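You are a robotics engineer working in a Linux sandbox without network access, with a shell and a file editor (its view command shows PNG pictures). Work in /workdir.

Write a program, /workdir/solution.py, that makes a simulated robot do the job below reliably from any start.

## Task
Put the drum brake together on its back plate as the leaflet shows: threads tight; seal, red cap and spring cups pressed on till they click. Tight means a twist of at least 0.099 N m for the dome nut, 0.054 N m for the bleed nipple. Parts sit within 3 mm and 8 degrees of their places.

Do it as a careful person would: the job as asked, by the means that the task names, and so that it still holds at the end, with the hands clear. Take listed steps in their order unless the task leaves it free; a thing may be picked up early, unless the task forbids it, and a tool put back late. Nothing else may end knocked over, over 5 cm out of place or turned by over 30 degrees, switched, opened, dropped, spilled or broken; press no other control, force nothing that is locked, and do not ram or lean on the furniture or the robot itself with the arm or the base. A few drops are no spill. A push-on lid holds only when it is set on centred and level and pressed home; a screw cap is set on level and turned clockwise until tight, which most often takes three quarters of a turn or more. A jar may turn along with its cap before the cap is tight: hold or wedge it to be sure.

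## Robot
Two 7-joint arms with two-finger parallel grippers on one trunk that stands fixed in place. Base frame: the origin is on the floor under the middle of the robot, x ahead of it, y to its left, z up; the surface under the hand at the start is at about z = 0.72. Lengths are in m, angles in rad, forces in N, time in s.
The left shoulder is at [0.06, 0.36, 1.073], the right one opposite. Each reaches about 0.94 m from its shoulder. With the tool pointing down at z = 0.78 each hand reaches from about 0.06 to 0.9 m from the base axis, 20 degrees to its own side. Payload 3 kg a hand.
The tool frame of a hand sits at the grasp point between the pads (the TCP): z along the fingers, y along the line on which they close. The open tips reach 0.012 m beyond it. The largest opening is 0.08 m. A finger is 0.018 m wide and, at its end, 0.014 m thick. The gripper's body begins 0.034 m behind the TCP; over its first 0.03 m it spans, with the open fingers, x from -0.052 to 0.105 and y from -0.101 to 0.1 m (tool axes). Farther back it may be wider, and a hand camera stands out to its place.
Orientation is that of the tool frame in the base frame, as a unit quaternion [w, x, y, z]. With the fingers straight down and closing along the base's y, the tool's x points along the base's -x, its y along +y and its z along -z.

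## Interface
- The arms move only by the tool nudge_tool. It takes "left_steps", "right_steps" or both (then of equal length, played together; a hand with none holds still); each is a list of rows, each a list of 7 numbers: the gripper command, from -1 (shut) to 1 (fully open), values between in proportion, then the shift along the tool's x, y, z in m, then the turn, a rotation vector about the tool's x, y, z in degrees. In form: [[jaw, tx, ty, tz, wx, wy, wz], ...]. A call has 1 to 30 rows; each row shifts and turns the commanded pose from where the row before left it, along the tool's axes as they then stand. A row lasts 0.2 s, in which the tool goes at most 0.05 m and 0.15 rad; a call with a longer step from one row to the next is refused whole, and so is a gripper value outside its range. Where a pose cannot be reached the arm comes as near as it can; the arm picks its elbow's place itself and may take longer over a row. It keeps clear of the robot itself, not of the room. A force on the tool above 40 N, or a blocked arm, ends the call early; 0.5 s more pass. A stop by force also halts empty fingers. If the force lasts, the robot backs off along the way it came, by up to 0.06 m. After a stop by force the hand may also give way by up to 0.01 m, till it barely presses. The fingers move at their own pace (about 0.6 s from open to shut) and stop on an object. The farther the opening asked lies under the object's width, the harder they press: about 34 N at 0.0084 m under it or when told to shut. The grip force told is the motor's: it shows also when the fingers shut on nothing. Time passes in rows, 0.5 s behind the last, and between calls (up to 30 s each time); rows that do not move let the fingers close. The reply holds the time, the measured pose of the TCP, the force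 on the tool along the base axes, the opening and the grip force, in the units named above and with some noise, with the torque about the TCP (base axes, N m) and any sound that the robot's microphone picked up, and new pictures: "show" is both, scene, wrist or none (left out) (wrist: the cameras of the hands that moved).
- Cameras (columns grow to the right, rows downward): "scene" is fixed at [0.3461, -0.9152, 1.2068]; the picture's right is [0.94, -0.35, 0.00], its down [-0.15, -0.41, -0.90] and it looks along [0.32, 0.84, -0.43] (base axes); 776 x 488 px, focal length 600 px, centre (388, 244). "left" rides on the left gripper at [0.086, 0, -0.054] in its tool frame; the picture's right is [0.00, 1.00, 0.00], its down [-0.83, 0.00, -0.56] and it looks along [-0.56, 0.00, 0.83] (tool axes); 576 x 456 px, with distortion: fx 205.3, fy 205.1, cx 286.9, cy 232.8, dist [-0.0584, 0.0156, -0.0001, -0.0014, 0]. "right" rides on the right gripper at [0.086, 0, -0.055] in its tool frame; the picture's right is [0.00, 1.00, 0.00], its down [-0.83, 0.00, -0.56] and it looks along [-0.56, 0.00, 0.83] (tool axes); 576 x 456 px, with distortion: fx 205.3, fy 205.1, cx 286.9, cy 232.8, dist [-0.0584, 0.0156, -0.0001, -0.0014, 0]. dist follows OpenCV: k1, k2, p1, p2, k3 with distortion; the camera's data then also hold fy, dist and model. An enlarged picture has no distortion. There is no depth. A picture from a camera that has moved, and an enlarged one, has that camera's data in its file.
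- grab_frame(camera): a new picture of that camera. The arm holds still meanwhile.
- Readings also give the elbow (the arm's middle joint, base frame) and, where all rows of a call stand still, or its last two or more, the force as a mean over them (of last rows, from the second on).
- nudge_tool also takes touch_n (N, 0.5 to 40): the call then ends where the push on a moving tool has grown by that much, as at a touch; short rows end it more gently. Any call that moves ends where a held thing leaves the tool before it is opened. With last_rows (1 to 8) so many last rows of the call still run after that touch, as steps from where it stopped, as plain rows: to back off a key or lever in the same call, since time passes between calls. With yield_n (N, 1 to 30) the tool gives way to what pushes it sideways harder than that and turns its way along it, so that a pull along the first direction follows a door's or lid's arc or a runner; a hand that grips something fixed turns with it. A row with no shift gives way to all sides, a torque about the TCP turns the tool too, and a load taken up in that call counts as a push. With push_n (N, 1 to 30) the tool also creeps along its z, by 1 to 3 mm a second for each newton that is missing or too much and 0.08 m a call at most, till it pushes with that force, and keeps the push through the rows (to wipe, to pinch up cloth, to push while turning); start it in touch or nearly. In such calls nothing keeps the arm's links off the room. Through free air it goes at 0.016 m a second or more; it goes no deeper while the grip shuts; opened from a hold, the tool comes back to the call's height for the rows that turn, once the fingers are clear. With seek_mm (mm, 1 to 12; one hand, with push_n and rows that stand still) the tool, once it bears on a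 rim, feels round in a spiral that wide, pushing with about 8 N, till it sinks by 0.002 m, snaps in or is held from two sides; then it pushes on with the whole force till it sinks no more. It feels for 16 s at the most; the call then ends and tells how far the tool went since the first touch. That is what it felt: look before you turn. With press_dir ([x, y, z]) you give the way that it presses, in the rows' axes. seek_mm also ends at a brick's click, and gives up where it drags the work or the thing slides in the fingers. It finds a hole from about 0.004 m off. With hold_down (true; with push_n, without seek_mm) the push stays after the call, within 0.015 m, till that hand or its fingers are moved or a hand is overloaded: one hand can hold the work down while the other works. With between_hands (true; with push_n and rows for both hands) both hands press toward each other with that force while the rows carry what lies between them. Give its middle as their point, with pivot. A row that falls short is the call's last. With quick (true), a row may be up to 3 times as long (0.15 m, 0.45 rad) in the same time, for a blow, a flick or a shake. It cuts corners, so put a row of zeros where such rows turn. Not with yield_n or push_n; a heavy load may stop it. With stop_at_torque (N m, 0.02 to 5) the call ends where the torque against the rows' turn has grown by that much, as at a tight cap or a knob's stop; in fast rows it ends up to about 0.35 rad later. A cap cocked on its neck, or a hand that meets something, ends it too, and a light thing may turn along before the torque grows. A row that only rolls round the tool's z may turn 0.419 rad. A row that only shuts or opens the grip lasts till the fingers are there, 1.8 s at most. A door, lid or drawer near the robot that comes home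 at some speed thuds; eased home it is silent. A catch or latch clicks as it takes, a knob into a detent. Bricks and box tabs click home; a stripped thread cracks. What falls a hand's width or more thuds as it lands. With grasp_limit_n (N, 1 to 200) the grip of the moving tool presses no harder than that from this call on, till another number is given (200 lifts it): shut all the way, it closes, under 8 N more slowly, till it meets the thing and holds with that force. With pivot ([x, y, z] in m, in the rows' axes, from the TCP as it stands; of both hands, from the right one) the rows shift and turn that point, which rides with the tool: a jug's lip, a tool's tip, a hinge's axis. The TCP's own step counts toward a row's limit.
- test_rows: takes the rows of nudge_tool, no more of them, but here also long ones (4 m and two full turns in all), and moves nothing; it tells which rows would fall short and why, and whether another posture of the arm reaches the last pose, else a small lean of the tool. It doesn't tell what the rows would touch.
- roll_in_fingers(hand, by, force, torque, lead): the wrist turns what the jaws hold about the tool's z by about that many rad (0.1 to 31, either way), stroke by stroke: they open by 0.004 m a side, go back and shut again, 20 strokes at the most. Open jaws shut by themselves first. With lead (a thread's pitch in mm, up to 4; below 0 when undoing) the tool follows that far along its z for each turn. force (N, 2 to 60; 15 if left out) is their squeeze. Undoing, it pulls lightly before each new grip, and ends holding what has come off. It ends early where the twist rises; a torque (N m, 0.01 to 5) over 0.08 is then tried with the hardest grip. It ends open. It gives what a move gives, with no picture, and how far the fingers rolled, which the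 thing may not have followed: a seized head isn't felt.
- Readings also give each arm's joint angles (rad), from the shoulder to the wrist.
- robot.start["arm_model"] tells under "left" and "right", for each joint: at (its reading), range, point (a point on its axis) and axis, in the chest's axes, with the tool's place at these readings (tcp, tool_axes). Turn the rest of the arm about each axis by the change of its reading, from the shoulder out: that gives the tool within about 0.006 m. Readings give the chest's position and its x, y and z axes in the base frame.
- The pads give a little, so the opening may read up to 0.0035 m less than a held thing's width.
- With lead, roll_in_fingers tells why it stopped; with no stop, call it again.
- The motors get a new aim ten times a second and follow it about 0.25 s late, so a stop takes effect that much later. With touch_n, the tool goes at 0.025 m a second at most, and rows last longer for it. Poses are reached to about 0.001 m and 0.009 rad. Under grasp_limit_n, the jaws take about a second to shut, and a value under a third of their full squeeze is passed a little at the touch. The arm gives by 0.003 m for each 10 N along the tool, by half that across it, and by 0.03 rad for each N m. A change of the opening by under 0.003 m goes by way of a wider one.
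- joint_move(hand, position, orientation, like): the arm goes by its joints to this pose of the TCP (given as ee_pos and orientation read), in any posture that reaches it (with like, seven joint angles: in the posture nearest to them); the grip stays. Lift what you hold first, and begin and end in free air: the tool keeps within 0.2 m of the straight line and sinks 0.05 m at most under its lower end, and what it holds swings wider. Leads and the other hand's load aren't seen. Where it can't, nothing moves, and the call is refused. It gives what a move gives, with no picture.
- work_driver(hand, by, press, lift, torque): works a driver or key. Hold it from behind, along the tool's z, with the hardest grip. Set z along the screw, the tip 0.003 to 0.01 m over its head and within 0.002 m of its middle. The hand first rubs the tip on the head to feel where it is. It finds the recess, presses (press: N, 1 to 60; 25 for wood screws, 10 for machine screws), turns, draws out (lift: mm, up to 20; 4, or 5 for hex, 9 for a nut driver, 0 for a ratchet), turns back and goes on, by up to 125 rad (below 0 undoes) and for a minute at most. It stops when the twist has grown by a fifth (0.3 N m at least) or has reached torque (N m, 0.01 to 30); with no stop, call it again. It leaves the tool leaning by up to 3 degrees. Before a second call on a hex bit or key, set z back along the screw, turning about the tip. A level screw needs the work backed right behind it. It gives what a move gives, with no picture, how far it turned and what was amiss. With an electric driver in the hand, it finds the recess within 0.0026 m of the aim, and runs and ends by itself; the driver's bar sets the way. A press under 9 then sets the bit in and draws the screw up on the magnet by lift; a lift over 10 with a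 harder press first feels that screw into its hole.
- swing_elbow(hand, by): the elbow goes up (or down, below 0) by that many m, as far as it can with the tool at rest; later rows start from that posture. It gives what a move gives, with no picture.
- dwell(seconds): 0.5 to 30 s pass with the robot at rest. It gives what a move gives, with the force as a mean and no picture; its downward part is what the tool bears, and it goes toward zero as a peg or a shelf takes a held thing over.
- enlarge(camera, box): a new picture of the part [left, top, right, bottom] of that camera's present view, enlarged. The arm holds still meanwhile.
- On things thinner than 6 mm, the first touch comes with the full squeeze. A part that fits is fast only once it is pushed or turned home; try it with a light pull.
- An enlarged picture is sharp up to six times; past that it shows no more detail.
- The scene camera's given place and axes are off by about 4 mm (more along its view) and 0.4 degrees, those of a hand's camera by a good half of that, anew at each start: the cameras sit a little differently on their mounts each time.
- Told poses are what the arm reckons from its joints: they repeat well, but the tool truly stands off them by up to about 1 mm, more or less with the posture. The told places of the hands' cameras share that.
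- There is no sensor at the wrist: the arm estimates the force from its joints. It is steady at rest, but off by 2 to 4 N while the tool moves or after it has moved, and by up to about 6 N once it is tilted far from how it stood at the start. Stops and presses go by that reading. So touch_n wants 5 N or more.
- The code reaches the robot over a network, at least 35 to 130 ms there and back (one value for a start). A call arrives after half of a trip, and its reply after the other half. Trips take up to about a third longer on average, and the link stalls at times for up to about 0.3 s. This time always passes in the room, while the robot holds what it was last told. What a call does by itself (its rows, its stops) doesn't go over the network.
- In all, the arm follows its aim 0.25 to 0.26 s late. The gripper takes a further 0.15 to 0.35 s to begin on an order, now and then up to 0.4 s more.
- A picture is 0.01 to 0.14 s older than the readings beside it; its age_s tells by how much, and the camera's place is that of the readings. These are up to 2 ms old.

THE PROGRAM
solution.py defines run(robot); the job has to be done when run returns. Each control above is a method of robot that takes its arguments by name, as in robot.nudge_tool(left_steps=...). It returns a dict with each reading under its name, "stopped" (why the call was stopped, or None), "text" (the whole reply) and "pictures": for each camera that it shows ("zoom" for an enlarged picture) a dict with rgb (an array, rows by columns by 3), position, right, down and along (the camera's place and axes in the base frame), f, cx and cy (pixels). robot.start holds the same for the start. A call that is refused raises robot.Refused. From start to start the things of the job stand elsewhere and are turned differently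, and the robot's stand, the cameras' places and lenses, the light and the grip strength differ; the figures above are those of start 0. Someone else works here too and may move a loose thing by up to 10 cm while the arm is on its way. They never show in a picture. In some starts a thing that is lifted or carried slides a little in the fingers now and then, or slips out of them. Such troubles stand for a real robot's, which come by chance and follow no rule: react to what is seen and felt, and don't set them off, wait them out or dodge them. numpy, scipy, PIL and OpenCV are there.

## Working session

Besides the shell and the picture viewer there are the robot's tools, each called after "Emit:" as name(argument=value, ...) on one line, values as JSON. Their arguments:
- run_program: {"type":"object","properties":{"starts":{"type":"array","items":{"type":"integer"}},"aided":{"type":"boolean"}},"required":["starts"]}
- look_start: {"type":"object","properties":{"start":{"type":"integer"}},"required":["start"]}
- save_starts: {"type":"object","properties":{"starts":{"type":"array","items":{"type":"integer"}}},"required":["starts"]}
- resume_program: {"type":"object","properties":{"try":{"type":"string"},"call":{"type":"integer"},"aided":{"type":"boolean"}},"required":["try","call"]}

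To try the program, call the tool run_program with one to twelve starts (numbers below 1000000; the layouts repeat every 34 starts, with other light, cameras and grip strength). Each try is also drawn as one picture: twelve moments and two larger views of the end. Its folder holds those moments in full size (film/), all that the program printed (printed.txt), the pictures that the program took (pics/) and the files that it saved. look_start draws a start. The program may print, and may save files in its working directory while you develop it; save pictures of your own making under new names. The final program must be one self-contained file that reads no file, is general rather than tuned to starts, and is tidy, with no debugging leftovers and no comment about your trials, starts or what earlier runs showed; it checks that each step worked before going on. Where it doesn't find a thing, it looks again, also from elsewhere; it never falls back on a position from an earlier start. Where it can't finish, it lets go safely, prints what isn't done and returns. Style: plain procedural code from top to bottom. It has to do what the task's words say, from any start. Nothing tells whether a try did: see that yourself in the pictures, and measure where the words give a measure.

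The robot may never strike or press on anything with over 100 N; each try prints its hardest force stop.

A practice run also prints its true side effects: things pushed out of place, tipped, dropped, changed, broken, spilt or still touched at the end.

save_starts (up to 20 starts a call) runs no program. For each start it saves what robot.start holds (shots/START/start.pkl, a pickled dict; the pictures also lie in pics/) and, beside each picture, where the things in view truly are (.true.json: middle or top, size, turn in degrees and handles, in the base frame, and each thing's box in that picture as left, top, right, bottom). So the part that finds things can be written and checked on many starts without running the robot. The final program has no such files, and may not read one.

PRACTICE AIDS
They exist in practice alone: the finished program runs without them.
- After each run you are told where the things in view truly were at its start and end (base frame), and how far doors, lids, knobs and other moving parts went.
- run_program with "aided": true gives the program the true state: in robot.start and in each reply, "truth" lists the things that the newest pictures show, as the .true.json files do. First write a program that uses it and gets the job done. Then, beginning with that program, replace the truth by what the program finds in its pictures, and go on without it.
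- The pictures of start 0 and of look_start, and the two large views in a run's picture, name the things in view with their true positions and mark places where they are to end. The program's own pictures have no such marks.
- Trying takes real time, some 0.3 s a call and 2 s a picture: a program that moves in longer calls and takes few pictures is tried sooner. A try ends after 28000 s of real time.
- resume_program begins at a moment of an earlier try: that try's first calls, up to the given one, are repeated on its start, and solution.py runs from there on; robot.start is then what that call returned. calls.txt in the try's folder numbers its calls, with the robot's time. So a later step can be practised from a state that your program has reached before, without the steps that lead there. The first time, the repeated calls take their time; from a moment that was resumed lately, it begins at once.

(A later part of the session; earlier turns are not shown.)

```bash
cd /workdir/dev; cat src/c_see* src/d_arm*
```

```text
# ---------------------------------------------------------------- fitting shapes to pictures

SIGHT = np.cumsum(np.minimum(0.3 * 1.15 ** np.arange(56), 2.0))


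def project(view, points):
    """Pixels and depths of points in the base frame."""
    local = (points - view["pose"][:3, 3]) @ view["pose"][:3, :3]
    depth = np.maximum(local[..., 2], 1.0)
    return local[..., :2] / depth[..., None] * view["f"] + view["centre"], depth


def in_picture(view, pixels, border=3):
    rows, columns = view["image"].shape[:2]
    return np.all((pixels > border) & (pixels < (columns - border - 1, rows - border - 1)), -1)


def hidden(body, pose, points, eye):
    """Which points the body hides from the eye."""
    points, eye = carry(inverse(pose), points), carry(inverse(pose), eye)
    rays = unit(eye - points)
    ahead = -np.sum(points * rays, 1)
    half_chord = np.sqrt(np.maximum(body["radius"] ** 2 - np.sum(points ** 2, 1) + ahead ** 2, 0))
    near = np.flatnonzero((half_chord > 0) & (ahead + half_chord > 0))
    reach = np.maximum(ahead - half_chord, 0)[near, None] + SIGHT[SIGHT < 2 * body["radius"]]
    probes = points[near, None] + rays[near, None] * reach[..., None]
    covered = np.zeros(len(points), bool)
    covered[near] = inside(body, probes.reshape(-1, 3)).reshape(reach.shape).any(1)
    return covered


def edges_in_view(body, pose, view, screens=(), most=500):
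    """Indices of the body's edge points that the picture shows, and which of them lie on a contour."""
    eye = view["pose"][:3, 3]
    rays = carry(inverse(pose), eye) - body["points"]
    one, other = np.sum(rays * body["one"], 1) > 0, np.sum(rays * body["other"], 1) > 0
    seen = np.flatnonzero((one != other) | (body["sharp"] & one))
    seen = seen[in_picture(view, project(view, carry(pose, body["points"][seen]))[0])]
    seen = seen[np.linspace(0, len(seen) - 1, min(len(seen), most)).astype(int)]
    for screen, place in [(body, pose), *screens]:
        seen = seen[~hidden(screen, place, carry(pose, body["lifted"][seen]), eye)]
    return seen, (one != other)[seen]


def edge_pixels(body, pose, view, seen):
    """Where edge points fall in the picture, the normals there, and how a step of the pose moves them."""
    points = carry(pose, body["points"][seen])
    pixels, depth = project(view, points)
    along = unit(project(view, points + 0.1 * body["along"][seen] @ pose[:3, :3].T)[0] - pixels)
    normals = np.c_[-along[:, 1], along[:, 0]]
    slant = np.sum(normals * (pixels - view["centre"]), 1)
    by_shift = np.c_[normals * view["f"], -slant] / depth[:, None] @ view["pose"][:3, :3].T
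    return pixels, normals, np.c_[by_shift, np.radians(np.cross(points - pose[:3, 3], by_shift))]


def edge_peaks(view, pixels, normals, span):
    """Offsets and strengths of the picture's edges along each normal."""
    offsets = np.arange(-span - 2, span + 3, dtype=float)
    lines = pixels[:, None] + normals[:, None] * offsets[:, None]
    colour = 0
    for aside in -2, 0, 2:
        where = (lines + aside * normals[:, None, ::-1] * (1, -1)).astype(np.float32)
        colour = colour + cv2.remap(view["image"], where, None, cv2.INTER_LINEAR, borderMode=cv2.BORDER_REPLICATE)
    slope = np.linalg.norm(colour[:, 2:] - colour[:, :-2], axis=2) / 6
    before, here, after = slope[:, :-2], slope[:, 1:-1], slope[:, 2:]
    fine = np.clip(0.5 * (after - before) / np.maximum(2 * here - before - after, 1e-6), -0.5, 0.5)
    strength = here ** 2 / (here ** 2 + FAINT ** 2) * ((here >= before) & (here > after))
    return offsets[2:-2] + fine, strength


FAINT = 0.3


def fit(body, pose, views, give, search=2.0, screens=(), belief=None):
    """Moves the pose till the body's edges lie on those of the pictures.

    `give` is how far the pose may stray from `belief` (a shift and a turn in base axes, or their
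    covariance), `search` how far from its edges to look. Returns the pose and the share of edges met.
    """
    belief = pose if belief is None else belief
    stiffness = np.linalg.inv(np.diag(np.square(give)) if np.ndim(give) == 1 else give)
    met = 0.0
    for widths in ([search, search * 0.7, search * 0.5, search * 0.35], [search * 0.3, search * 0.2, 0.15], [0.1] * 3):
        rows = []
        for view in views:
            seen, contour = edges_in_view(body, pose, view, [*screens, *view["screens"]])
            if len(seen) > 5:
                pixels, normals, effect = edge_pixels(body, pose, view, seen)
                scale = view["f"] / project(view, pose[:3, 3])[1]
                offsets, strength = edge_peaks(view, pixels, normals, int(min(2.5 * widths[0] * scale + 3, 50)))
                rows.append((effect, offsets, strength, np.where(contour, 1.0, 0.5), scale))
        if not rows:
            return pose, 0.0
        step, pull = np.zeros(6), step_between(pose, belief)
        for width in np.repeat(widths, 2):
            matrix, vector, shares = stiffness.copy(), stiffness @ pull, []
            for effect, offsets, strength, worth, scale in rows:
                blur = max(width * scale, 0.8)
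                votes = strength * np.exp(-0.5 * ((offsets - (effect @ step)[:, None]) / blur) ** 2)
                total = votes.sum(1) + 1e-9
                weight = worth * total / (total + 0.15) / (0.7 * blur) ** 2 * min(1, 60 / len(worth))
                matrix += effect.T @ (effect * weight[:, None])
                vector += effect.T @ (weight * np.sum(votes * offsets, 1) / total)
                shares.append((votes.max(1) @ worth, worth.sum()))
            step = np.linalg.solve(matrix, vector)
            met = np.divide(*np.sum(shares, 0))
        pose = nudged(pose, step)
    return pose, met


def developed(rgb):
    """The picture as smooth floats, with the shadows opened up."""
    return cv2.GaussianBlur(np.sqrt(rgb.astype(np.float32) + 6), (0, 0), 0.7)


def edge_field(image, blur, faint=FAINT):
    """Edges as vectors of twice their angle, so that both signs of contrast count alike."""
    across, down = (cv2.Sobel(image, cv2.CV_32F, *order, scale=1 / 8) for order in ((1, 0), (0, 1)))
    xx, yy, xy = (np.einsum("ijk,ijk->ij", a, b) for a, b in ((across, across), (down, down), (across, down)))
    return cv2.GaussianBlur(np.dstack([xx - yy, 2 * xy]) / (xx + yy + faint ** 2)[..., None], (0, 0), blur)


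def doubled(normals):
    return np.stack([normals[..., 0] ** 2 - normals[..., 1] ** 2, 2 * normals[..., 0] * normals[..., 1]], -1)


def agreement(body, poses, views, blur, screens=()):
    """How well the edges agree with the pictures, for each of many poses that look alike."""
    middle = poses[len(poses) // 2]
    scores = np.zeros(len(poses))
    for view in views:
        seen, _ = edges_in_view(body, middle, view, [*screens, *view["screens"]], 120)
        width = max(round(blur * view["f"] / project(view, middle[:3, 3])[1]), 1)
        if ("field", width) not in view:
            view["field", width] = edge_field(view["image"], width)
        field = view["field", width]
        points = body["points"][seen] @ poses[:, :3, :3].transpose(0, 2, 1) + poses[:, None, :3, 3]
        pixels = project(view, points)[0]
        along = unit(project(view, points + body["along"][seen] @ poses[:, :3, :3].transpose(0, 2, 1))[0] - pixels)
        column, row = np.clip(np.round(pixels), 0, np.array(field.shape[1::-1]) - 1).astype(int).transpose(2, 0, 1)
        scores -= np.sum(np.sum(field[row, column] * doubled(along), 2) * in_picture(view, pixels), 1) / (len(seen) + 10)
    return scores


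def likeliest(body, poses, views, blur, count, screens=()):
    poses = np.array(poses)
    return list(poses[np.argsort(-agreement(body, poses, views, blur, screens))[:count]])
# ---------------------------------------------------------------- arms and cameras

HANDS = ("left", "right")
SIDE = {"left": 1, "right": -1}
STRETCH = 719.0
CAMERA = shift(85.6, 0, -54.8) @ turn(y=-34.21) @ turn(z=90)


class Setback(Exception):
    """A step did not go as meant."""


def lose(thing, how="is not where it should be"):
    """Gives up the step, so that the thing is looked for anew."""
    thing.missing = True
    raise Setback(f"the {thing.kind.name} {how}")


def order(job, control, **arguments):
    """Calls the robot, keeps its readings, and notes clicks and a part that slips out."""
    try:
        reply = getattr(job.robot, control)(**arguments)
    except job.robot.Refused as refusal:
        raise Setback(f"the robot refused a move: {refusal}")
    job.now.update(reply)
    sounds = [line for line in reply["text"].splitlines() if line.startswith("heard")]
    job.clicked |= any("snap" in sound or "click" in sound for sound in sounds)
    if job.held and "held thing left" in (reply["stopped"] or ""):
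        held, job.held = job.held, None
        held.thing.pose = tool(job, held.hand) @ held.place
        lose(held.thing, "has slipped out")
    return reply


def tool(job, hand):
    pose = shift(*np.multiply(job.now[hand + "_ee_pos"], 1000))
    pose[:3, :3] = Rotation.from_quat(np.roll(job.now[hand + "_orientation"], -1)).as_matrix()
    return pose


def opening(job, hand):
    return 1000 * job.now[hand + "_grip_width"]


def from_shoulder(hand, pose):
    return pose[..., :3, 3] - (60, 360 * SIDE[hand], 1073)


def slack(hand, pose):
    """How much farther the arm could stretch at these poses of the tool."""
    axis = pose[..., :3, 2]
    flange = from_shoulder(hand, pose) - 207 * axis
    axial = np.sum(flange * axis, -1)
    return STRETCH - np.hypot(np.linalg.norm(flange - axial[..., None] * axis, axis=-1) - 88, axial)


def attitude(hand, pose):
    """Splits the tool's orientation into a heading and a lean in its own axes; also gives the wrist's twist."""
    up = pose[..., 2, :3]
    lean = unit(np.cross(UP, up)) * np.degrees(np.arccos(np.clip(-up[..., 2:], -1, 1)))
    heading = np.degrees(np.arctan2(-pose[..., 1, 0] - pose[..., 0, 1], pose[..., 1, 1] - pose[..., 0, 0]))
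    middle = bearing(from_shoulder(hand, pose)) - 45 * SIDE[hand]
    twist = (heading - middle + 180) % 360 - 180
    return middle + twist, lean, twist


def posed(position, heading, lean=(0, 0, 0)):
    return shift(*position) @ turn(z=heading) @ DOWN @ turn(*lean)


def follow(job, hand, path, **options):
    """Plays the tool through the poses, a row each, till they end or a call is stopped."""
    steps = [inverse(a) @ b for a, b in zip([tool(job, hand), *path], path)]
    rows = [np.r_[step[:3, 3] / 1000, turn_of(step)] for step in steps]
    for first in range(0, len(rows), 30):
        reply = play(job, hand, rows[first:first + 30], **options)
        if reply["stopped"] or length(tool(job, hand)[:3, 3] - path[min(first + 30, len(path)) - 1][:3, 3]) > 15:
            break
    return reply


def line(start, goal, pace):
    step = step_between(start, goal)
    count = int(max(length(step[:3]) / pace, length(step[3:]) / 7)) + 1
    return [nudged(start, step * k / count) for k in range(1, count + 1)]


def glide(job, hand, goal, pace=12, **options):
    return follow(job, hand, line(tool(job, hand), goal, pace), **options)


def arrived(job, hand, goal, within=3):
    step = step_between(tool(job, hand), goal)
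    return length(step[:3]) < within and length(step[3:]) < within


def hand_corners(width):
    tips = np.multiply(TIP_CORNERS + (0, width / 2, 0), [[(x, y, 1)] for x in (-1, 1) for y in (-1, 1)])
    return np.r_[tips.reshape(-1, 3), BOX_CORNERS]


def raised(job, hand, pose, height):
    """The pose, lifted if need be till the hand and what it holds are at that height."""
    points = hand_corners(opening(job, hand))
    if job.held and job.held.hand == hand:
        points = np.r_[points, carry(job.held.place, job.held.thing.body["points"])]
    return shift(z=max(0, height - carry(pose, points)[:, 2].min())) @ pose


def safe_height(job):
    return 25 + max([TABLE + 60] + [points[:, 2].max() for points in clouds(job)])


def overhead_path(job, hand, goal):
    """Poses that lead up over everything on the table, across, and down to the goal."""
    here, height = tool(job, hand), safe_height(job)
    start, end = raised(job, hand, here, height), raised(job, hand, goal, height)
    (heading, lean, _), (new_heading, new_lean, _) = attitude(hand, start), attitude(hand, end)
    swing = abs(new_heading - heading) + length(new_lean - lean)
    count = int(1.25 * max(length(end[:3, 3] - start[:3, 3]) / 40, swing / 8)) + 2
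    speeds = np.minimum(np.minimum(np.arange(count), np.arange(count)[::-1]) + 1, 1 + count / 6)
    across = [posed(start[:3, 3] + (end - start)[:3, 3] * share, heading + (new_heading - heading) * share,
                    lean + (new_lean - lean) * share) for share in np.cumsum(speeds) / speeds.sum()]
    across = [raised(job, hand, pose, height) for pose in across]
    across = [pose for a, b in zip([start, *across], across) for pose in line(a, b, 45)]
    return line(here, start, 20) + across + line(end, goal, 20)


def travel(job, hand, goal):
    """Takes the tool to the goal, once the other arm is out of the way."""
    if job.busy not in (None, hand):
        travel(job, job.busy, parking(job.busy))
    job.busy = hand
    for attempt in range(4):
        if attempt == 2:
            renew_posture(job, hand)
        if follow(job, hand, overhead_path(job, hand, goal))["stopped"]:
            raise Setback(f"the {hand} arm was stopped on its way: {job.now['stopped']}")
        if abs(job.now[hand + "_joint angles"][2]) > 1:
            order(job, "swing_elbow", hand=hand, by=0.3)
        if arrived(job, hand, goal):
            return
    raise Setback(f"the {hand} arm does not get there")


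def renew_posture(job, hand):
    """Unwinds an arm that has come to the end of a joint, high over the table."""
    goal = posed((560, 360 * SIDE[hand], 1040), 0)
    follow(job, hand, overhead_path(job, hand, goal))
    order(job, "joint_move", hand=hand, position=(goal[:3, 3] / 1000).tolist(), orientation=[0.0, 0.0, 1.0, 0.0],
          like=[0.0, 0.0, 0.0, 2.1, 0.0, 1.0, 0.0])


def parking(hand):
    return posed((380, 500 * SIDE[hand], 1000), 0)


def home_in(job, hand, goal):
    """Sinks to the goal in short steps and corrects with each; that way the joints settle best."""
    for _ in range(12):
        here = tool(job, hand)
        error = step_between(here, goal)
        if error[2] > -0.7:
            return
        step = error * (0.7 if length(error[:2]) < 1 else 1)
        step[2] = max(error[2], -2.5)
        if follow(job, hand, line(here, nudged(here, step), 1.4))["stopped"]:
            raise Setback(f"the {hand} hand was stopped: {job.now['stopped']}")


def descend(job, hand, depth, pace, touch):
    return glide(job, hand, shift(z=-depth) @ tool(job, hand), pace, touch_n=touch)


def ascend(job, hand, height, pace=6):
    return glide(job, hand, shift(z=height) @ tool(job, hand), pace)


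def play(job, hand, rows, **options):
    """Plays rows of shifts in m and turns in degrees, with the jaws as they are."""
    return order(job, "nudge_tool", **{hand + "_steps": [[job.jaw[hand], *map(float, row)] for row in rows]}, **options)


def press(job, hand, force, **options):
    """Pushes straight down with this force, then eases off."""
    down = -tool(job, hand)[2, :3]
    play(job, hand, np.zeros((8, 6)), push_n=force, press_dir=down.tolist(), **options)
    play(job, hand, [np.r_[down * -0.0002 * force, 0, 0, 0]])


def set_jaws(job, hand, width, squeeze=200):
    job.jaw[hand] = float(np.clip(width / 40 - 1, -1, 1))
    if play(job, hand, np.zeros((1, 6)), grasp_limit_n=squeeze)["stopped"]:
        play(job, hand, np.zeros((1, 6)))


def look(job, hand, point, size):
    """An enlarged picture, about `size` high, round a point in the base frame, without the hand's body at its foot."""
    lens = job.robot.start["pictures"][hand]
    rows, columns = lens["rgb"].shape[:2]
    local = carry(inverse(tool(job, hand) @ job.camera[hand]), point)
    depth = max(local[2], 20)
    corners = (local[:2] + np.array([[-1.0], [1.0]]) * size / 2 * np.array([columns / rows, 1])) / depth
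    corners /= 1 + 0.035 * np.sum(np.square(corners.mean(0)))
    low, high = corners * lens["f"] + (lens["cx"], lens["cy"])
    half = np.clip((high - low) / 2, (columns / 12, rows / 12), (columns / 2, rows / 2))
    middle = np.clip((low + high) / 2, half, (columns, rows) - half)
    box = [int(v) for v in (*(middle - half), *(middle + half))]
    picture = order(job, "enlarge", camera=hand, box=box)["pictures"]["zoom"]
    here = tool(job, hand)
    fingers = [(FINGER, here @ turn(z=side) @ shift(y=opening(job, hand) / 2)) for side in (0, 180)]
    rgb = picture["rgb"][:max(int(picture["cy"] + 0.76 * picture["f"]), 20)]
    return dict(rgb=rgb, image=developed(rgb), pose=here @ job.camera[hand], f=picture["f"],
                centre=np.array([picture["cx"], picture["cy"]]) - 0.5, screens=fingers, hand=hand)


def calibrate(job, hand):
    """Finds how the camera really sits on its mount, from where it sees the open fingers."""
    here = tool(job, hand)
    views = [look(job, hand, carry(here, (0, y, 0)), 42) for y in (47, -47)]
    for view in views:
        view.update(pose=job.camera[hand], screens=[])
    give = [5, 5, 5, 0.2, 0.2, 0.2]
    tries = [shift(0.53 * up - 0.85 * far, y, 0.85 * up + 0.53 * far)
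             for far in range(-12, 13, 2) for y in np.arange(-5, 5.1, 0.7) for up in np.arange(-5, 5.1, 0.7)]
    fits = [fit(OPEN_FINGERS, pose, views, give, 1.0, belief=np.eye(4))
            for pose in likeliest(OPEN_FINGERS, tries, views, 0.5, 5)]
    pose, met = max(fits, key=lambda found: found[1])
    if met > 0.4:
        job.camera[hand] = inverse(pose) @ job.camera[hand]
    return met > 0.4
```

```bash
cd /workdir/dev; cat src/e_plan* src/f_watch*
```

```text
# ---------------------------------------------------------------- choosing grips

SHUT_HAND = hand_corners(0)
TIGHTEST = 0.7


def loose(job, kind):
    return [thing for thing in job.things if thing.kind is kind and thing.seat is None]


def others(job, but=None):
    """The things that are known to lie on the table or the plate."""
    held = job.held and job.held.thing
    return [thing for thing in job.things if not (thing is but or thing is held or thing.missing)]


def clouds(job, but=None):
    return [carry(thing.pose, thing.body["cloud"]) for thing in others(job, but)]


def obstacles(job, point, but):
    """Points on everything that a hand at this point could touch."""
    points = np.concatenate([np.empty((0, 3)), *clouds(job, but)])
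    away = np.linalg.norm(points[:, :2] - point[:2], axis=1)
    return points[(away < 220) & (points[:, 2] > max(TABLE + 2, point[2] - 60))]


def gap(values, low, high):
    return np.maximum(np.maximum(low - values, values - high), 0)


def room(pose, points, shut, wide):
    """How near the hand comes to the points and the table while its jaws move between two openings."""
    corners = carry(pose, hand_corners(wide))[:, 2]
    local = carry(inverse(pose), points[points[:, 2] > corners.min() - 6])
    local[:, 1] = abs(local[:, 1])
    tips = local[(abs(local[:, 0]) < 16) & (local[:, 2] > -36)]
    x, y, z = tips.T
    pads = np.hypot(gap(np.hypot(gap(x, -4.4, 4.4), gap(z, -1.1, 7.6)), 0, 4.4), gap(y, shut / 2, wide / 2 + 14.3))
    nearest = min(pads.min(initial=6), corners.min() - TABLE)
    shanks = np.array([((-9.5, 9.5), (shut / 2 + inner, wide / 2 + outer), span)
                       for inner, outer, span in ((7.6, 20.5, (-14, -5.5)), (12.5, 27, (-30, -14)))])
    for near, boxes in (tips, shanks), (local[local[:, 2] < -24], HAND_BOXES):
        if nearest < 0.3:
            break
        gaps = gap(near[:, None], boxes[:, :, 0], boxes[:, :, 1])
        nearest = min(nearest, np.sqrt(np.sum(gaps ** 2, 2).min(initial=36)))
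    return nearest


def strain(hand, poses, spare):
    """How awkward poses are for the arm; infinite where they are out of reach or on the table."""
    reserve = slack(hand, poses) - spare
    _, lean, twist = attitude(hand, poses)
    lowest = poses[..., 2, 3] + (poses[..., 2, :3] @ SHUT_HAND.T).min(-1)
    possible = (poses[..., 2, 2] < -0.46) & (abs(poses[..., 2, 1]) < 0.54) & (abs(twist) < 165)
    cost = abs(lean) @ (1 / 4, 1 / 10, 0) + (twist / 110) ** 4 + abs(twist) / 200 + np.maximum(0, 50 - reserve) / 25
    return np.where(possible & (reserve > 0) & (lowest > TABLE + 1), cost, np.inf)


def shunned(job, hand, pose):
    """A cost for poses like those that went wrong before."""
    steps = [step_between(pose, failure.pose) for failure in job.failures if failure.hand == hand]
    return 4 * sum(length(step[:3]) < 20 and length(step[3:]) < 20 for step in steps)


def cramped(clearance):
    return max(0, 4 - clearance) * 0.6 + 4 * max(0, 1.2 - clearance) if clearance > TIGHTEST else np.inf


def landing(job, hold, goals, spare):
    """The best of these poses for the held thing, with its cost."""
    poses = np.array(goals) @ inverse(hold.place)
    strains = strain(hold.hand, poses, spare)
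    points = obstacles(job, goals[0][:3, 3], hold.thing)
    least, best = np.inf, None
    for index in np.argsort(strains):
        if strains[index] >= least:
            break
        cost = strains[index] + cramped(room(poses[index], points, hold.width, hold.width + 6))
        cost += shunned(job, hold.hand, poses[index])
        if cost < least:
            least, best = cost, goals[index]
    return least, best


def reachable_grasps(kind, start, goals, spare, hands):
    """Grasps that an arm reaches at the start and at a goal, each with the least that it can cost, cheapest first."""
    places = np.array([grasp.pose for grasp in kind.grasps])
    options = []
    for hand in hands:
        picks = strain(hand, start @ np.array(kind.twins)[:, None] @ places, 8) + [grasp.cost for grasp in kind.grasps]
        usable = np.flatnonzero(picks.min(0) < np.inf)
        for index, put in zip(usable, strain(hand, np.array(goals)[:, None] @ places[usable], spare).min(0)):
            options += [(pick + put, pick, hand, kind.grasps[index], twin)
                        for pick, twin in zip(picks[:, index], kind.twins) if pick + put < np.inf]
    return sorted(options, key=lambda option: option[0])


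def easiest_opening(hold, points, own):
    """How wide to open the jaws on the way to a hold, between these points and those of the thing, after its cost."""
    options = [(np.inf, 0)]
    for play, cost in (4.5, 3), (7, 1), (12, 0):
        wide = min(hold.width + play, 80)
        cost += cramped(room(hold.pose, points, hold.width, wide))
        if cost == np.inf or room(hold.pose, own, hold.width + 4, wide) < 0.3:
            break
        options.append((cost, wide))
    return min(options)


def best_hold(job, thing, start, goals, spare=25, hands=HANDS, suits=lambda pose: True):
    """The hold that takes the thing from the start to one of the goals most easily, and its cost."""
    points, own = obstacles(job, start[:3, 3], thing), carry(start, thing.body["cloud"])
    least, best, landings = np.inf, None, {}
    for bound, pick, hand, grasp, twin in reachable_grasps(thing.kind, start, goals, spare, hands):
        if bound >= least:
            break
        hold = SimpleNamespace(hand=hand, thing=thing, twin=twin, width=grasp.width, shut=grasp.shut,
                               pose=start @ twin @ grasp.pose, place=inverse(grasp.pose))
        known = landings.get((hand, id(grasp)), bound - pick)
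        if pick + known >= least or not suits(hold.pose):
            continue
        squeeze, hold.wide = easiest_opening(hold, points, own)
        if pick + known + squeeze < least:
            if (hand, id(grasp)) not in landings:
                landings[hand, id(grasp)] = landing(job, hold, goals, spare)[0]
            cost = pick + squeeze + shunned(job, hand, hold.pose) + landings[hand, id(grasp)]
            if cost < least:
                least, best = cost, hold
    return least, best

# ---------------------------------------------------------------- checking where things are

SURE = 0.4


def top_of(thing):
    return carry(thing.pose, thing.body["cloud"])[:, 2].max()


def lowered(body, pose, floor=TABLE):
    return shift(z=floor - carry(pose, body["points"])[:, 2].min()) @ pose


def nearest_rest(kind, pose):
    """The index of the way of resting that is nearest to the pose, and which way is then up in the part."""
    ups = [(index, rest[2, :3] @ twin[:3, :3]) for index, rest in enumerate(kind.rests) for twin in kind.twins]
    return max(ups, key=lambda up: pose[2, :3] @ up[1])


def at_rest(kind, pose):
    up = pose[:3, :3] @ nearest_rest(kind, pose)[1]
    return nudged(pose, np.r_[0, 0, 0, unit(np.cross(up, UP)) * angle_between(up, UP)])


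def settled(kind, pose):
    """The pose, set right on the table or on a board if it is as good as resting there."""
    if np.radians(length(step_between(pose, at_rest(kind, pose))[3:])) * kind.body["radius"] < 1:
        pose = at_rest(kind, pose)
    floors = [lowered(kind.body, pose, floor) for floor in (TABLE, TABLE + BOARD_TOP)]
    return next((resting for resting in floors if abs(resting[2, 3] - pose[2, 3]) < 2), pose)


def screens_for(job, thing, pose):
    """The other things that may hide a part of the thing in this pose."""
    return [(other.body, other.pose) for other in job.things
            if other is not thing and not other.missing and other.kind.grasps
            and length(other.pose[:3, 3] - pose[:3, 3]) < other.body["radius"] + thing.body["radius"] + 30]


def refit(job, thing, views, give, families):
    """Fits the thing from its believed pose and from the likeliest of each family of other poses."""
    screens = screens_for(job, thing, thing.pose)
    starts = [thing.pose] + [pose for family in families for pose in likeliest(thing.body, family, views, 0.7, 2, screens)]
    fits = [fit(thing.body, pose, views, give, 1.5, screens) for pose in starts]
    return max(fits, key=lambda found: found[1])


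def grid(reach, pitch):
    steps = np.arange(-reach, reach + 0.01, pitch)
    return [(a, b) for a in steps for b in steps]


def trial_spins(thing):
    """Turns about its own axis that make the thing look different."""
    count = len(thing.kind.twins)
    return [0] if count > 6 else [-20, 0, 20] if count == 6 else [-3, 0, 3]


def sight(job, hand, thing, within=6):
    """Looks at a resting thing from close by and corrects its pose; tells whether it is there."""
    view = look(job, hand, thing.pose[:3, 3], 2 * (thing.body["radius"] + within) + 10)
    thing.pose = settled(thing.kind, thing.pose)
    tilt = 0.3 if abs(thing.pose[2, :3]).max() > 0.9999 else 3
    families = [[shift(x, y) @ thing.pose @ turn(z=spin) for x, y in grid(within, 1)] for spin in trial_spins(thing)]
    pose, met = refit(job, thing, [view], [3, 3, 0.6, tilt, tilt, 6], families)
    if met > SURE:
        thing.pose = pose
    return met > SURE


def sight_held(job, view):
    """Corrects the pose of the held thing in the fingers; tells whether it is there.

    A thing slides along the fingers, and the camera judges depth poorly, so a shift across them needs good evidence.
    """
    held = job.held
    thing, here = held.thing, tool(job, held.hand)
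    thing.pose = here @ held.gripped
    axes = np.kron(np.eye(2), here[:3, :3])
    fits = []
    for across, give in ([0], 0.1), (np.arange(-4, 4.1, 0.8), 1.5):
        families = [[here @ shift(x, 0, z) @ held.gripped @ turn(z=spin) for x in across for z in np.arange(-3, 9, 0.6)]
                    for spin in (trial_spins(thing) if len(thing.kind.twins) == 6 else [0])]
        spread = axes @ np.diag(np.square([give, 0.5, 0.7, 2, 4, 4])) @ axes.T
        fits.append(refit(job, thing, [view], spread, families))
    (along, met_along), (free, met_free) = fits
    trusted = met_free > met_along + 0.1 or length(step_between(along, free)[:3]) < 1.2
    pose, met = (free, met_free) if trusted else (along, met_along)
    if met > SURE:
        thing.pose, held.place = pose, inverse(here) @ pose
    return met > SURE


def move_plate(job, pose):
    job.plate.pose = pose
    for thing in job.things:
        if thing.seat is not None:
            thing.pose = pose @ thing.seat


def look_plate(job, hand):
    return look(job, hand, carry(job.plate.pose, (0, 0, 30)), 210)


def sight_plate(job, views, within=4):
    """Corrects the pose of the plate and of all that is on it; tells whether it is there."""
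    if job.held:
        job.held.thing.pose = tool(job, job.held.hand) @ job.held.place
    family = [shift(x, y) @ job.plate.pose for x, y in grid(within, 1)]
    pose, met = refit(job, job.plate, views, [3, 3, 1, 0.3, 0.3, 3], [family])
    if met > SURE:
        move_plate(job, pose)
    return met > SURE


def sight_seated(job, thing, views):
    pose, met = refit(job, thing, views, [1, 1, 0.3, 0.5, 0.5, 1.5], [])
    if met > SURE:
        thing.pose, thing.seat = pose, inverse(job.plate.pose) @ pose
    return met > SURE


def mates(job, kind):
    return [thing for thing in job.things if thing.seat is not None and thing.body is kind.onto]


def seat_pose(job, kind, seat):
    """Where the seat is, given the play of the parts that it lies in."""
    pose = job.plate.pose @ seat
    sockets = np.array([carry(mate.pose, kind.socket) for mate in mates(job, kind)])
    if len(sockets) == 2:
        pose = pose @ turn(z=(bearing(sockets[0] - sockets[1]) - bearing(pose[:3, 0]) + 90) % 180 - 90)
    if len(sockets):
        pose[:2, 3] = sockets.mean(0)[:2]
    return pose


def on_seat(job, thing, seat, height):
    """Whether the thing is in line with its seat, and less than this height above it."""
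    goal = seat_pose(job, thing.kind, seat)
    step = min((step_between(goal @ twin, thing.pose) for twin in thing.kind.twins), key=lambda step: length(step[3:]))
    askew = length(step[3:5] if len(thing.kind.twins) > 2 else step[3:])
    return length(step[:2]) < 2.6 and -3 < step[2] < height and askew < 6


def check_seat(job, thing, seat, height):
    """Draws the hand back and makes sure that the thing is on its seat."""
    hand, on_plate = job.busy, inverse(job.plate.pose) @ thing.pose
    ascend(job, hand, 25)
    views = [look(job, hand, thing.pose[:3, 3], 2 * thing.body["radius"] + 20), look_plate(job, hand)]
    if not sight_plate(job, views):
        thing.missing = True
        lose(job.plate)
    families = [[shift(x, y) @ pose @ turn(z=spin) for x, y in grid(3, 1)]
                for pose in (thing.pose, job.plate.pose @ on_plate) for spin in trial_spins(thing)]
    thing.pose, met = refit(job, thing, views[:1], [1.5, 1.5, 0.6, 3, 3, 6], families)
    if met < SURE or not on_seat(job, thing, seat, height):
        raise Setback(f"the {thing.kind.name} is not on its seat")
```

```bash
cd /workdir/dev; cat src/g_find*
```

```text
# ---------------------------------------------------------------- finding things

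LEVEL = TABLE + 15
NADIR = turn(x=180)
OVERVIEWS = [(640, 330), (640, -300), (640, 0)]
TILES = [(x, y) for row, y in enumerate((0, -210, -420, 220, 440)) for x in (430, 620, 810)[::(-1) ** row]]
CERTAIN, LIKELY = 0.5, 0.43
MAP_SIZE = 690
DIRECTIONS = circle(1, sides=8).astype(np.float32)
STENCIL_RADIUS, STENCIL_REACH = 18, 26


def likeness(rgb, tint):
    """How well each pixel has this tint."""
    colour = cv2.GaussianBlur(rgb.astype(np.float32), (0, 0), 0.8) + 4
    tints = -np.diff(colour, axis=2) / colour.sum(2, keepdims=True)
    return np.exp(-0.5 * np.sum(np.square(tints - np.float32(tint)), 2) / (0.04 + 0.2 * length(tint)) ** 2)


def balanced(job, view):
    return view["rgb"] / job.white[view["hand"]]


def mapped(job, view, middle, reach):
    """The part of a view round a point, as a map with x to the right and y upward."""
    steps = np.linspace(-reach, reach, MAP_SIZE)
    x, y = np.meshgrid(middle[0] + steps, middle[1] - steps)
    pixels = project(view, np.dstack([x, y, np.full_like(x, LEVEL)]))[0].astype(np.float32)
    rgb = cv2.remap(np.float32(balanced(job, view)), pixels, None, cv2.INTER_LINEAR, borderMode=cv2.BORDER_REPLICATE)
    return SimpleNamespace(middle=np.array(middle), reach=reach, view=view, rgb=rgb, shown=in_picture(view, pixels))


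def taken(job, kind, chart):
    """Where the map shows the tray or the outlines of things that are known already."""
    mask = np.zeros(chart.shown.shape, np.uint8)
    eye = chart.view["pose"][:3, 3]
    for thing in others(job):
        rays = carry(thing.pose, thing.body["points" if kind.seats else "cloud"]) - eye
        spots = eye[:2] + rays[:, :2] * (LEVEL - eye[2]) / rays[:, 2:]
        pixels = np.round(((spots - chart.middle) * (1, -1) / chart.reach + 1) * MAP_SIZE / 2).astype(int)
        mask[tuple(pixels[np.all((pixels >= 0) & (pixels < len(mask)), 1), ::-1].T)] = 1
    tray = cv2.blur(np.float32(likeness(chart.rgb, TRAY_BLUE) > 0.65), (91, 91)) > 0.25
    return cv2.morphologyEx(cv2.dilate(mask, np.ones((4, 4))), cv2.MORPH_CLOSE, np.ones((13, 13))) | tray


def map_layers(job, kind, chart):
    """A map at the scale of the kind's stencils: its edges in each direction, and how much it looks like the kind."""
    size = int(round(2 * chart.reach * STENCIL_RADIUS / kind.body["radius"]))
    fine = min(3 * size, len(chart.rgb))
    field = edge_field(developed(cv2.resize(chart.rgb, (fine, fine), interpolation=cv2.INTER_AREA)), 0.5, 0.4)
    strength = np.linalg.norm(field, axis=2, keepdims=True) + 1e-6
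    edges = (strength * np.maximum(field @ DIRECTIONS.T / strength, 0) ** 2).astype(np.float32)
    edges = cv2.dilate(edges, np.ones((int(2 * fine / size) | 1,) * 2))
    edges -= 0.5 * edges.mean(2, keepdims=True)
    shade = np.log(chart.rgb.mean(2) + 8)
    look_alike = likeness(chart.rgb, kind.tint)
    if kind.dark:
        look_alike *= np.clip(0.3 + 0.7 * (np.median(shade) - shade), 0, 1.2)
    layers = [cv2.resize(layer.astype(np.float32), (size, size), interpolation=cv2.INTER_AREA)
              for layer in (*edges.transpose(2, 0, 1), look_alike, taken(job, kind, chart), chart.shown)]
    *layers, shown = (np.pad(cv2.GaussianBlur(layer, (0, 0), 0.6), STENCIL_REACH) for layer in layers)
    return np.array([layer * shown + np.average(layer, weights=shown) * (1 - shown) for layer in layers])


def resting_poses(kind):
    """All the ways in which a thing may lie, as far as they look different, each with the index of its rest."""
    poses, twins = [], np.array(kind.twins)
    for (index, rest), yaw in product(enumerate(kind.rests), range(0, 360, 10 if kind.body["radius"] > 30 else 15)):
        pose = turn(z=yaw) @ rest
        if not any(np.einsum("ij,kij->k", pose, known @ twins).max() > 3.98 for _, known in poses):
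            poses.append((index, pose))
    return poses


def few(rows, count):
    return rows[np.linspace(0, len(rows) - 1, min(count, len(rows))).astype(int)]


def stencil(body, pose, eye):
    """Where the body's edges, its area and its surroundings lie in the layers of a map, seen from this offset."""
    canvas = np.zeros((2 * STENCIL_REACH + 1,) * 2, np.uint8)
    view = dict(pose=shift(*eye) @ NADIR, f=eye[2] * STENCIL_RADIUS / body["radius"], centre=0, image=canvas)
    view["centre"] = STENCIL_REACH - project(view, np.zeros(3))[0]
    seen, contour = edges_in_view(body, pose, view, most=300)
    pixels, normals, _ = edge_pixels(body, pose, view, seen)
    edges = np.c_[np.argmax(doubled(normals) @ DIRECTIONS.T, 1), np.round(pixels[:, ::-1])].astype(int)
    edges = edges[np.sort(np.unique(edges // (2, 3, 3), axis=0, return_index=True)[1])]
    cloud = project(view, carry(pose, body["cloud"]))[0]
    canvas[tuple(np.round(cloud[in_picture(view, cloud, 0), ::-1].T).astype(int))] = 1
    away = cv2.distanceTransform(1 - cv2.morphologyEx(canvas, cv2.MORPH_CLOSE, np.ones((4, 4))), cv2.DIST_L2, 3)
    area, around = (np.insert(np.argwhere(mask), 0, len(DIRECTIONS), 1) for mask in (away == 0, abs(away - 3) < 1))
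    return few(edges, 60), few(area, 23), few(around, 23), few(area, 13) + (1, 0, 0)


def candidates(job, kind, chart):
    """The best match in each cell of a map for each resting pose, as (score, pose, view)."""
    scale = STENCIL_RADIUS / kind.body["radius"]
    layers, poses, found = map_layers(job, kind, chart), resting_poses(kind), []
    pitch = 0.6 * chart.reach / (2 if kind.body["radius"] < 30 else 1)
    windows = np.lib.stride_tricks.sliding_window_view(layers, (int(pitch * scale) + 1,) * 2, (1, 2))
    for cell in grid(0.6 * chart.reach - pitch / 2, pitch):
        eye = tuple(np.round((chart.view["pose"][:3, 3] - (*chart.middle + cell, LEVEL)) / 35) * 35)
        if eye not in kind.stencils:
            kind.stencils[eye] = [stencil(kind.body, pose, eye) for _, pose in poses]
        column, row = np.round((chart.reach + np.multiply(cell, (1, -1)) - pitch / 2) * scale).astype(int)
        for (index, pose), parts in zip(poses, kind.stencils[eye]):
            edges, area, around, known = (windows[tuple((part + (0, row, column)).T)].mean(0) for part in parts)
            colour = 0.2 * np.minimum(area, 1) + 0.25 * np.minimum(area - around, 0.7)
            _, score, _, peak = cv2.minMaxLoc(edges + colour - 0.7 * np.maximum(known - 0.4, 0))
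            spot = chart.middle + ((np.add(peak, (column, row)) + 0.5) / scale - chart.reach) * (1, -1)
            found.append(SimpleNamespace(score=score - 0.04 * (index > 0), pose=shift(*spot, LEVEL) @ pose,
                                         ray=np.r_[spot, LEVEL] - chart.view["pose"][:3, 3], view=chart.view))
    return found


def grounded(kind, lead):
    """The lead's pose, moved along its line of sight till the thing lies on the table."""
    drop = lowered(kind.body, lead.pose)[2, 3] - lead.pose[2, 3]
    return shift(*lead.ray / lead.ray[2] * drop) @ lead.pose


def shortlist(job, kind, charts):
    """Groups of leads, one for each place where the thing may be, the likeliest first."""
    radius, groups = kind.body["radius"], []
    leads = sorted((lead for chart in charts for lead in candidates(job, kind, chart)), key=lambda lead: -lead.score)
    spots = np.array([lead.pose[:2, 3] for lead in leads])
    unused = np.ones(len(leads), bool)
    rays, eyes = unit(np.array([lead.ray for lead in leads])), np.array([lead.view["pose"][:3, 3] for lead in leads])
    for known in others(job) if kind.seats else []:
        aside = np.linalg.norm(np.cross(known.pose[:3, 3] - eyes, rays), axis=1)
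        unused &= (aside > 0.3 * (radius + known.body["radius"])) | (known.body["radius"] > 1.5 * radius + 10)
    while unused.any() and len(groups) < (40 if radius < 30 else 12):
        near = np.flatnonzero(unused & (np.linalg.norm(spots - spots[unused.argmax()], axis=1) < 4 + 0.4 * radius))
        unused[near] = False
        group = [leads[index] for index in near[:24]]
        met = max(fit(kind.body, grounded(kind, lead), [lead.view], [3, 3, 5, 5, 5, 8], 1 + radius / 15)[1]
                  for lead in group[:4])
        groups.append((group[0].score + met, group))
    return [group for _, group in sorted(groups, key=lambda scored: -scored[0])]


def view_of(job, hand, point, height, back, heading, size):
    """Looks down on a point from that high and that far back, tipped toward the robot as far as the reach needs."""
    outward = turn(z=bearing(from_shoulder(hand, shift(*point))))
    upright = turn(z=heading) @ posed((-back, 0, height), 0)
    poses = [shift(*point) @ outward @ turn(y=-tip) @ inverse(outward) @ upright for tip in range(0, 50, 5)]
    pose = next((pose for pose in poses if slack(hand, pose) > 12), poses[-1])
    travel(job, hand, raised(job, hand, pose, safe_height(job)))
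    return look(job, hand, np.array(point, float), size)


def scan(job, spots, swing, wide):
    """Maps of the table round these spots; wide ones are for the plate and the boards."""
    height, back, size, reach = (430, 165, 540, 380) if wide else (245, 74, 280, 230)
    charts = []
    for spot in spots:
        hand = "left" if spot[1] > 0 else "right"
        view = view_of(job, hand, (*spot, TABLE), height, back, -swing * SIDE[hand], size)
        colour = np.median(view["rgb"], (0, 1))
        job.white.setdefault(hand, colour / colour.mean())
        charts.append(mapped(job, view, spot, reach))
    return charts


def scattered(poses, count, reach, tilt, rise=(0, 0, 0)):
    """Poses strewn round the given ones, and up to `rise` away from them."""
    dice = np.random.default_rng(count)
    tries = np.array(poses)[np.arange(count) % len(poses)]
    tries[:, :3, :3] = Rotation.from_rotvec(np.radians(dice.normal(0, tilt, (count, 3)))).as_matrix() @ tries[:, :3, :3]
    tries[:, :3, 3] += dice.normal(0, reach, (count, 3)) + dice.random((count, 1)) ** 2 * rise
    tries[count // 2] = poses[0]
    return tries


def close_fits(job, thing, starts, rise, views):
    """Searches round the starting poses from coarse to fine; returns the best few poses."""
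    body, flat = thing.body, not thing.kind.seats
    blur = 0.7 + body["radius"] / 25
    reach, tilt = np.array([2, 2, 0 if flat else 1]) * blur, np.array([0, 0, 5] if flat else [7, 7, 5])
    swarms = []
    for start in starts:
        tries = scattered([start], 700, reach, tilt, rise)
        scores = agreement(body, tries, views, blur)
        swarms.append((scores.max(), tries[np.argsort(-scores)[:12]]))
    poses = []
    for _, swarm in sorted(swarms, key=lambda scored: -scored[0])[:8]:
        for share in 0.6, 0.35, 0.2:
            swarm = likeliest(body, scattered(swarm, 400, reach * share, tilt * share), views, blur * share, 10)
        give = [3, 3, 1, 0.3, 0.3, 5] if flat else [3, 3, 3, 8, 8, 8]
        poses.append(fit(body, swarm[0], views, give, 0.5 + blur / 2, screens_for(job, thing, swarm[0]))[0])
    return poses


def turnabouts(kind, pose):
    """Other ways in which a part might lie at about the same place."""
    if len(kind.twins) <= 2:
        return [pose @ turn(x=roll) for roll in range(0, 360, 20)]
    ends = [pose @ shift(z=z) @ turn(x=roll) for z in (-7, 0, 7) for roll in (0, 180)]
    return ends + [shift(*pose[:3, 3]) @ turn(z=yaw) @ turn(x=tilt) @ turn(z=spin)
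                   for tilt, pitch in ((0, 360), (45, 45), (90, 30), (135, 90), (180, 360))
                   for yaw in range(0, 360, pitch) for spin in ((0, 30) if len(kind.twins) == 6 else (0,))]


def turned_fits(thing, pose, views):
    """The best few poses that come of turning the thing about."""
    blur = 0.8 + thing.body["radius"] / 100
    starts = [likeliest(thing.body, scattered([start], 500, 2.8, 1), views, blur, 1)[0]
              for start in turnabouts(thing.kind, pose)]
    fits = [fit(thing.body, start, views, [3, 3, 3, 8, 8, 8], 2 * blur - 0.3) for start in starts]
    return [pose for pose, _ in sorted(fits, key=lambda found: -found[1])[:6]]


def has_room(job, thing, pose):
    """Whether the thing could lie like that, above the table and outside everything else."""
    core = carry(pose, 0.8 * thing.body["cloud"])
    for other in others(job, thing):
        if other.kind is thing.kind and length(other.pose[:3, 3] - pose[:3, 3]) < 10:
            return False
        if inside(other.body, carry(inverse(other.pose), core)).mean() > 0.3:
            return False
    return core[:, 2].min() > TABLE - 2


def tint_share(job, thing, pose, view):
    pixels = project(view, carry(pose, 0.85 * thing.body["cloud"]))[0]
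    column, row = np.round(pixels[in_picture(view, pixels)]).astype(int).T
    return likeness(balanced(job, view), thing.kind.tint)[row, column].sum() / (len(row) + 1)


def sureness(job, thing, pose, views):
    """How well the pictures bear out the pose, by edges and by colour."""
    met = fit(thing.body, pose, views, [0.01] * 6, 0.3)[1]
    tint = np.mean([tint_share(job, thing, pose, view) for view in views])
    return has_room(job, thing, pose) * (met + 0.2 * (min(tint, 0.7) - 0.6) - max(0.35 - tint, 0))


def best_fit(job, thing, starts, rise, views):
    rated = [(sureness(job, thing, pose, views), pose) for pose in close_fits(job, thing, starts, rise, views)]
    sure, pose = max(rated, key=lambda found: found[0])
    if 0.15 < sure < 0.64 and any(abs(rest[2, 2]) < 0.9 for rest in thing.kind.rests):
        rated += [(sureness(job, thing, other, views), other) for other in turned_fits(thing, pose, views)]
    return max(rated, key=lambda found: found[0])


def examine(job, thing, starts, rise, swing):
    """Looks at a place closely from two sides; returns how surely the thing is there, and its pose."""
    radius, point = thing.body["radius"], starts[0][:3, 3] + rise / 3
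    hand = min(HANDS, key=lambda hand: max(length(from_shoulder(hand, shift(*point))[:2]), 700) - 20 * (hand == job.busy))
    outward = bearing(from_shoulder(hand, shift(*point))) - swing * SIDE[hand]
    set_jaws(job, hand, 80)
    views = [view_of(job, hand, point, 65 + radius, 0, outward + side, 2 * radius + 55) for side in (-40, 40)]
    return best_fit(job, thing, starts, rise, views)


def sightings(job, thing, charts):
    """Examines ever more places: where the thing last was or what the maps show, then in new maps from other sides."""
    wide = not thing.kind.seats
    everywhere = OVERVIEWS if wide else TILES
    passes = [([], 0)]
    if not charts:
        spot = thing.pose[:2, 3].copy()
        yield examine(job, thing, [thing.pose], np.zeros(3), 0)
        passes = [([spot], 0), ([spot], 60), (everywhere, 0)]
    for number, (spots, swing) in enumerate([*passes, (everywhere, 50), (everywhere, -30)]):
        charts += scan(job, spots, swing, wide)
        for group in shortlist(job, thing.kind, charts)[:5 + 2 * number]:
            rise = group[0].ray / group[0].ray[2] * (0 if wide else 45)
            yield examine(job, thing, [grounded(thing.kind, lead) for lead in group], rise, swing)


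def find(job, thing, charts):
    surest, pose = LIKELY, None
    for sure, place in sightings(job, thing, charts):
        if sure > surest:
            surest, pose = sure, place
        if surest > CERTAIN:
            break
    if pose is None:
        raise Setback(f"the {thing.kind.name} is nowhere to be seen")
    thing.pose, thing.missing = settled(thing.kind, pose), False
    if thing is job.plate:
        move_plate(job, thing.pose)


def survey(job):
    """Finds everything that has not been found yet."""
    overviews, tiles = scan(job, OVERVIEWS, 0, True), scan(job, TILES, 0, False)
    for thing in job.things:
        if thing.missing:
            find(job, thing, tiles if thing.kind.seats else overviews)
```

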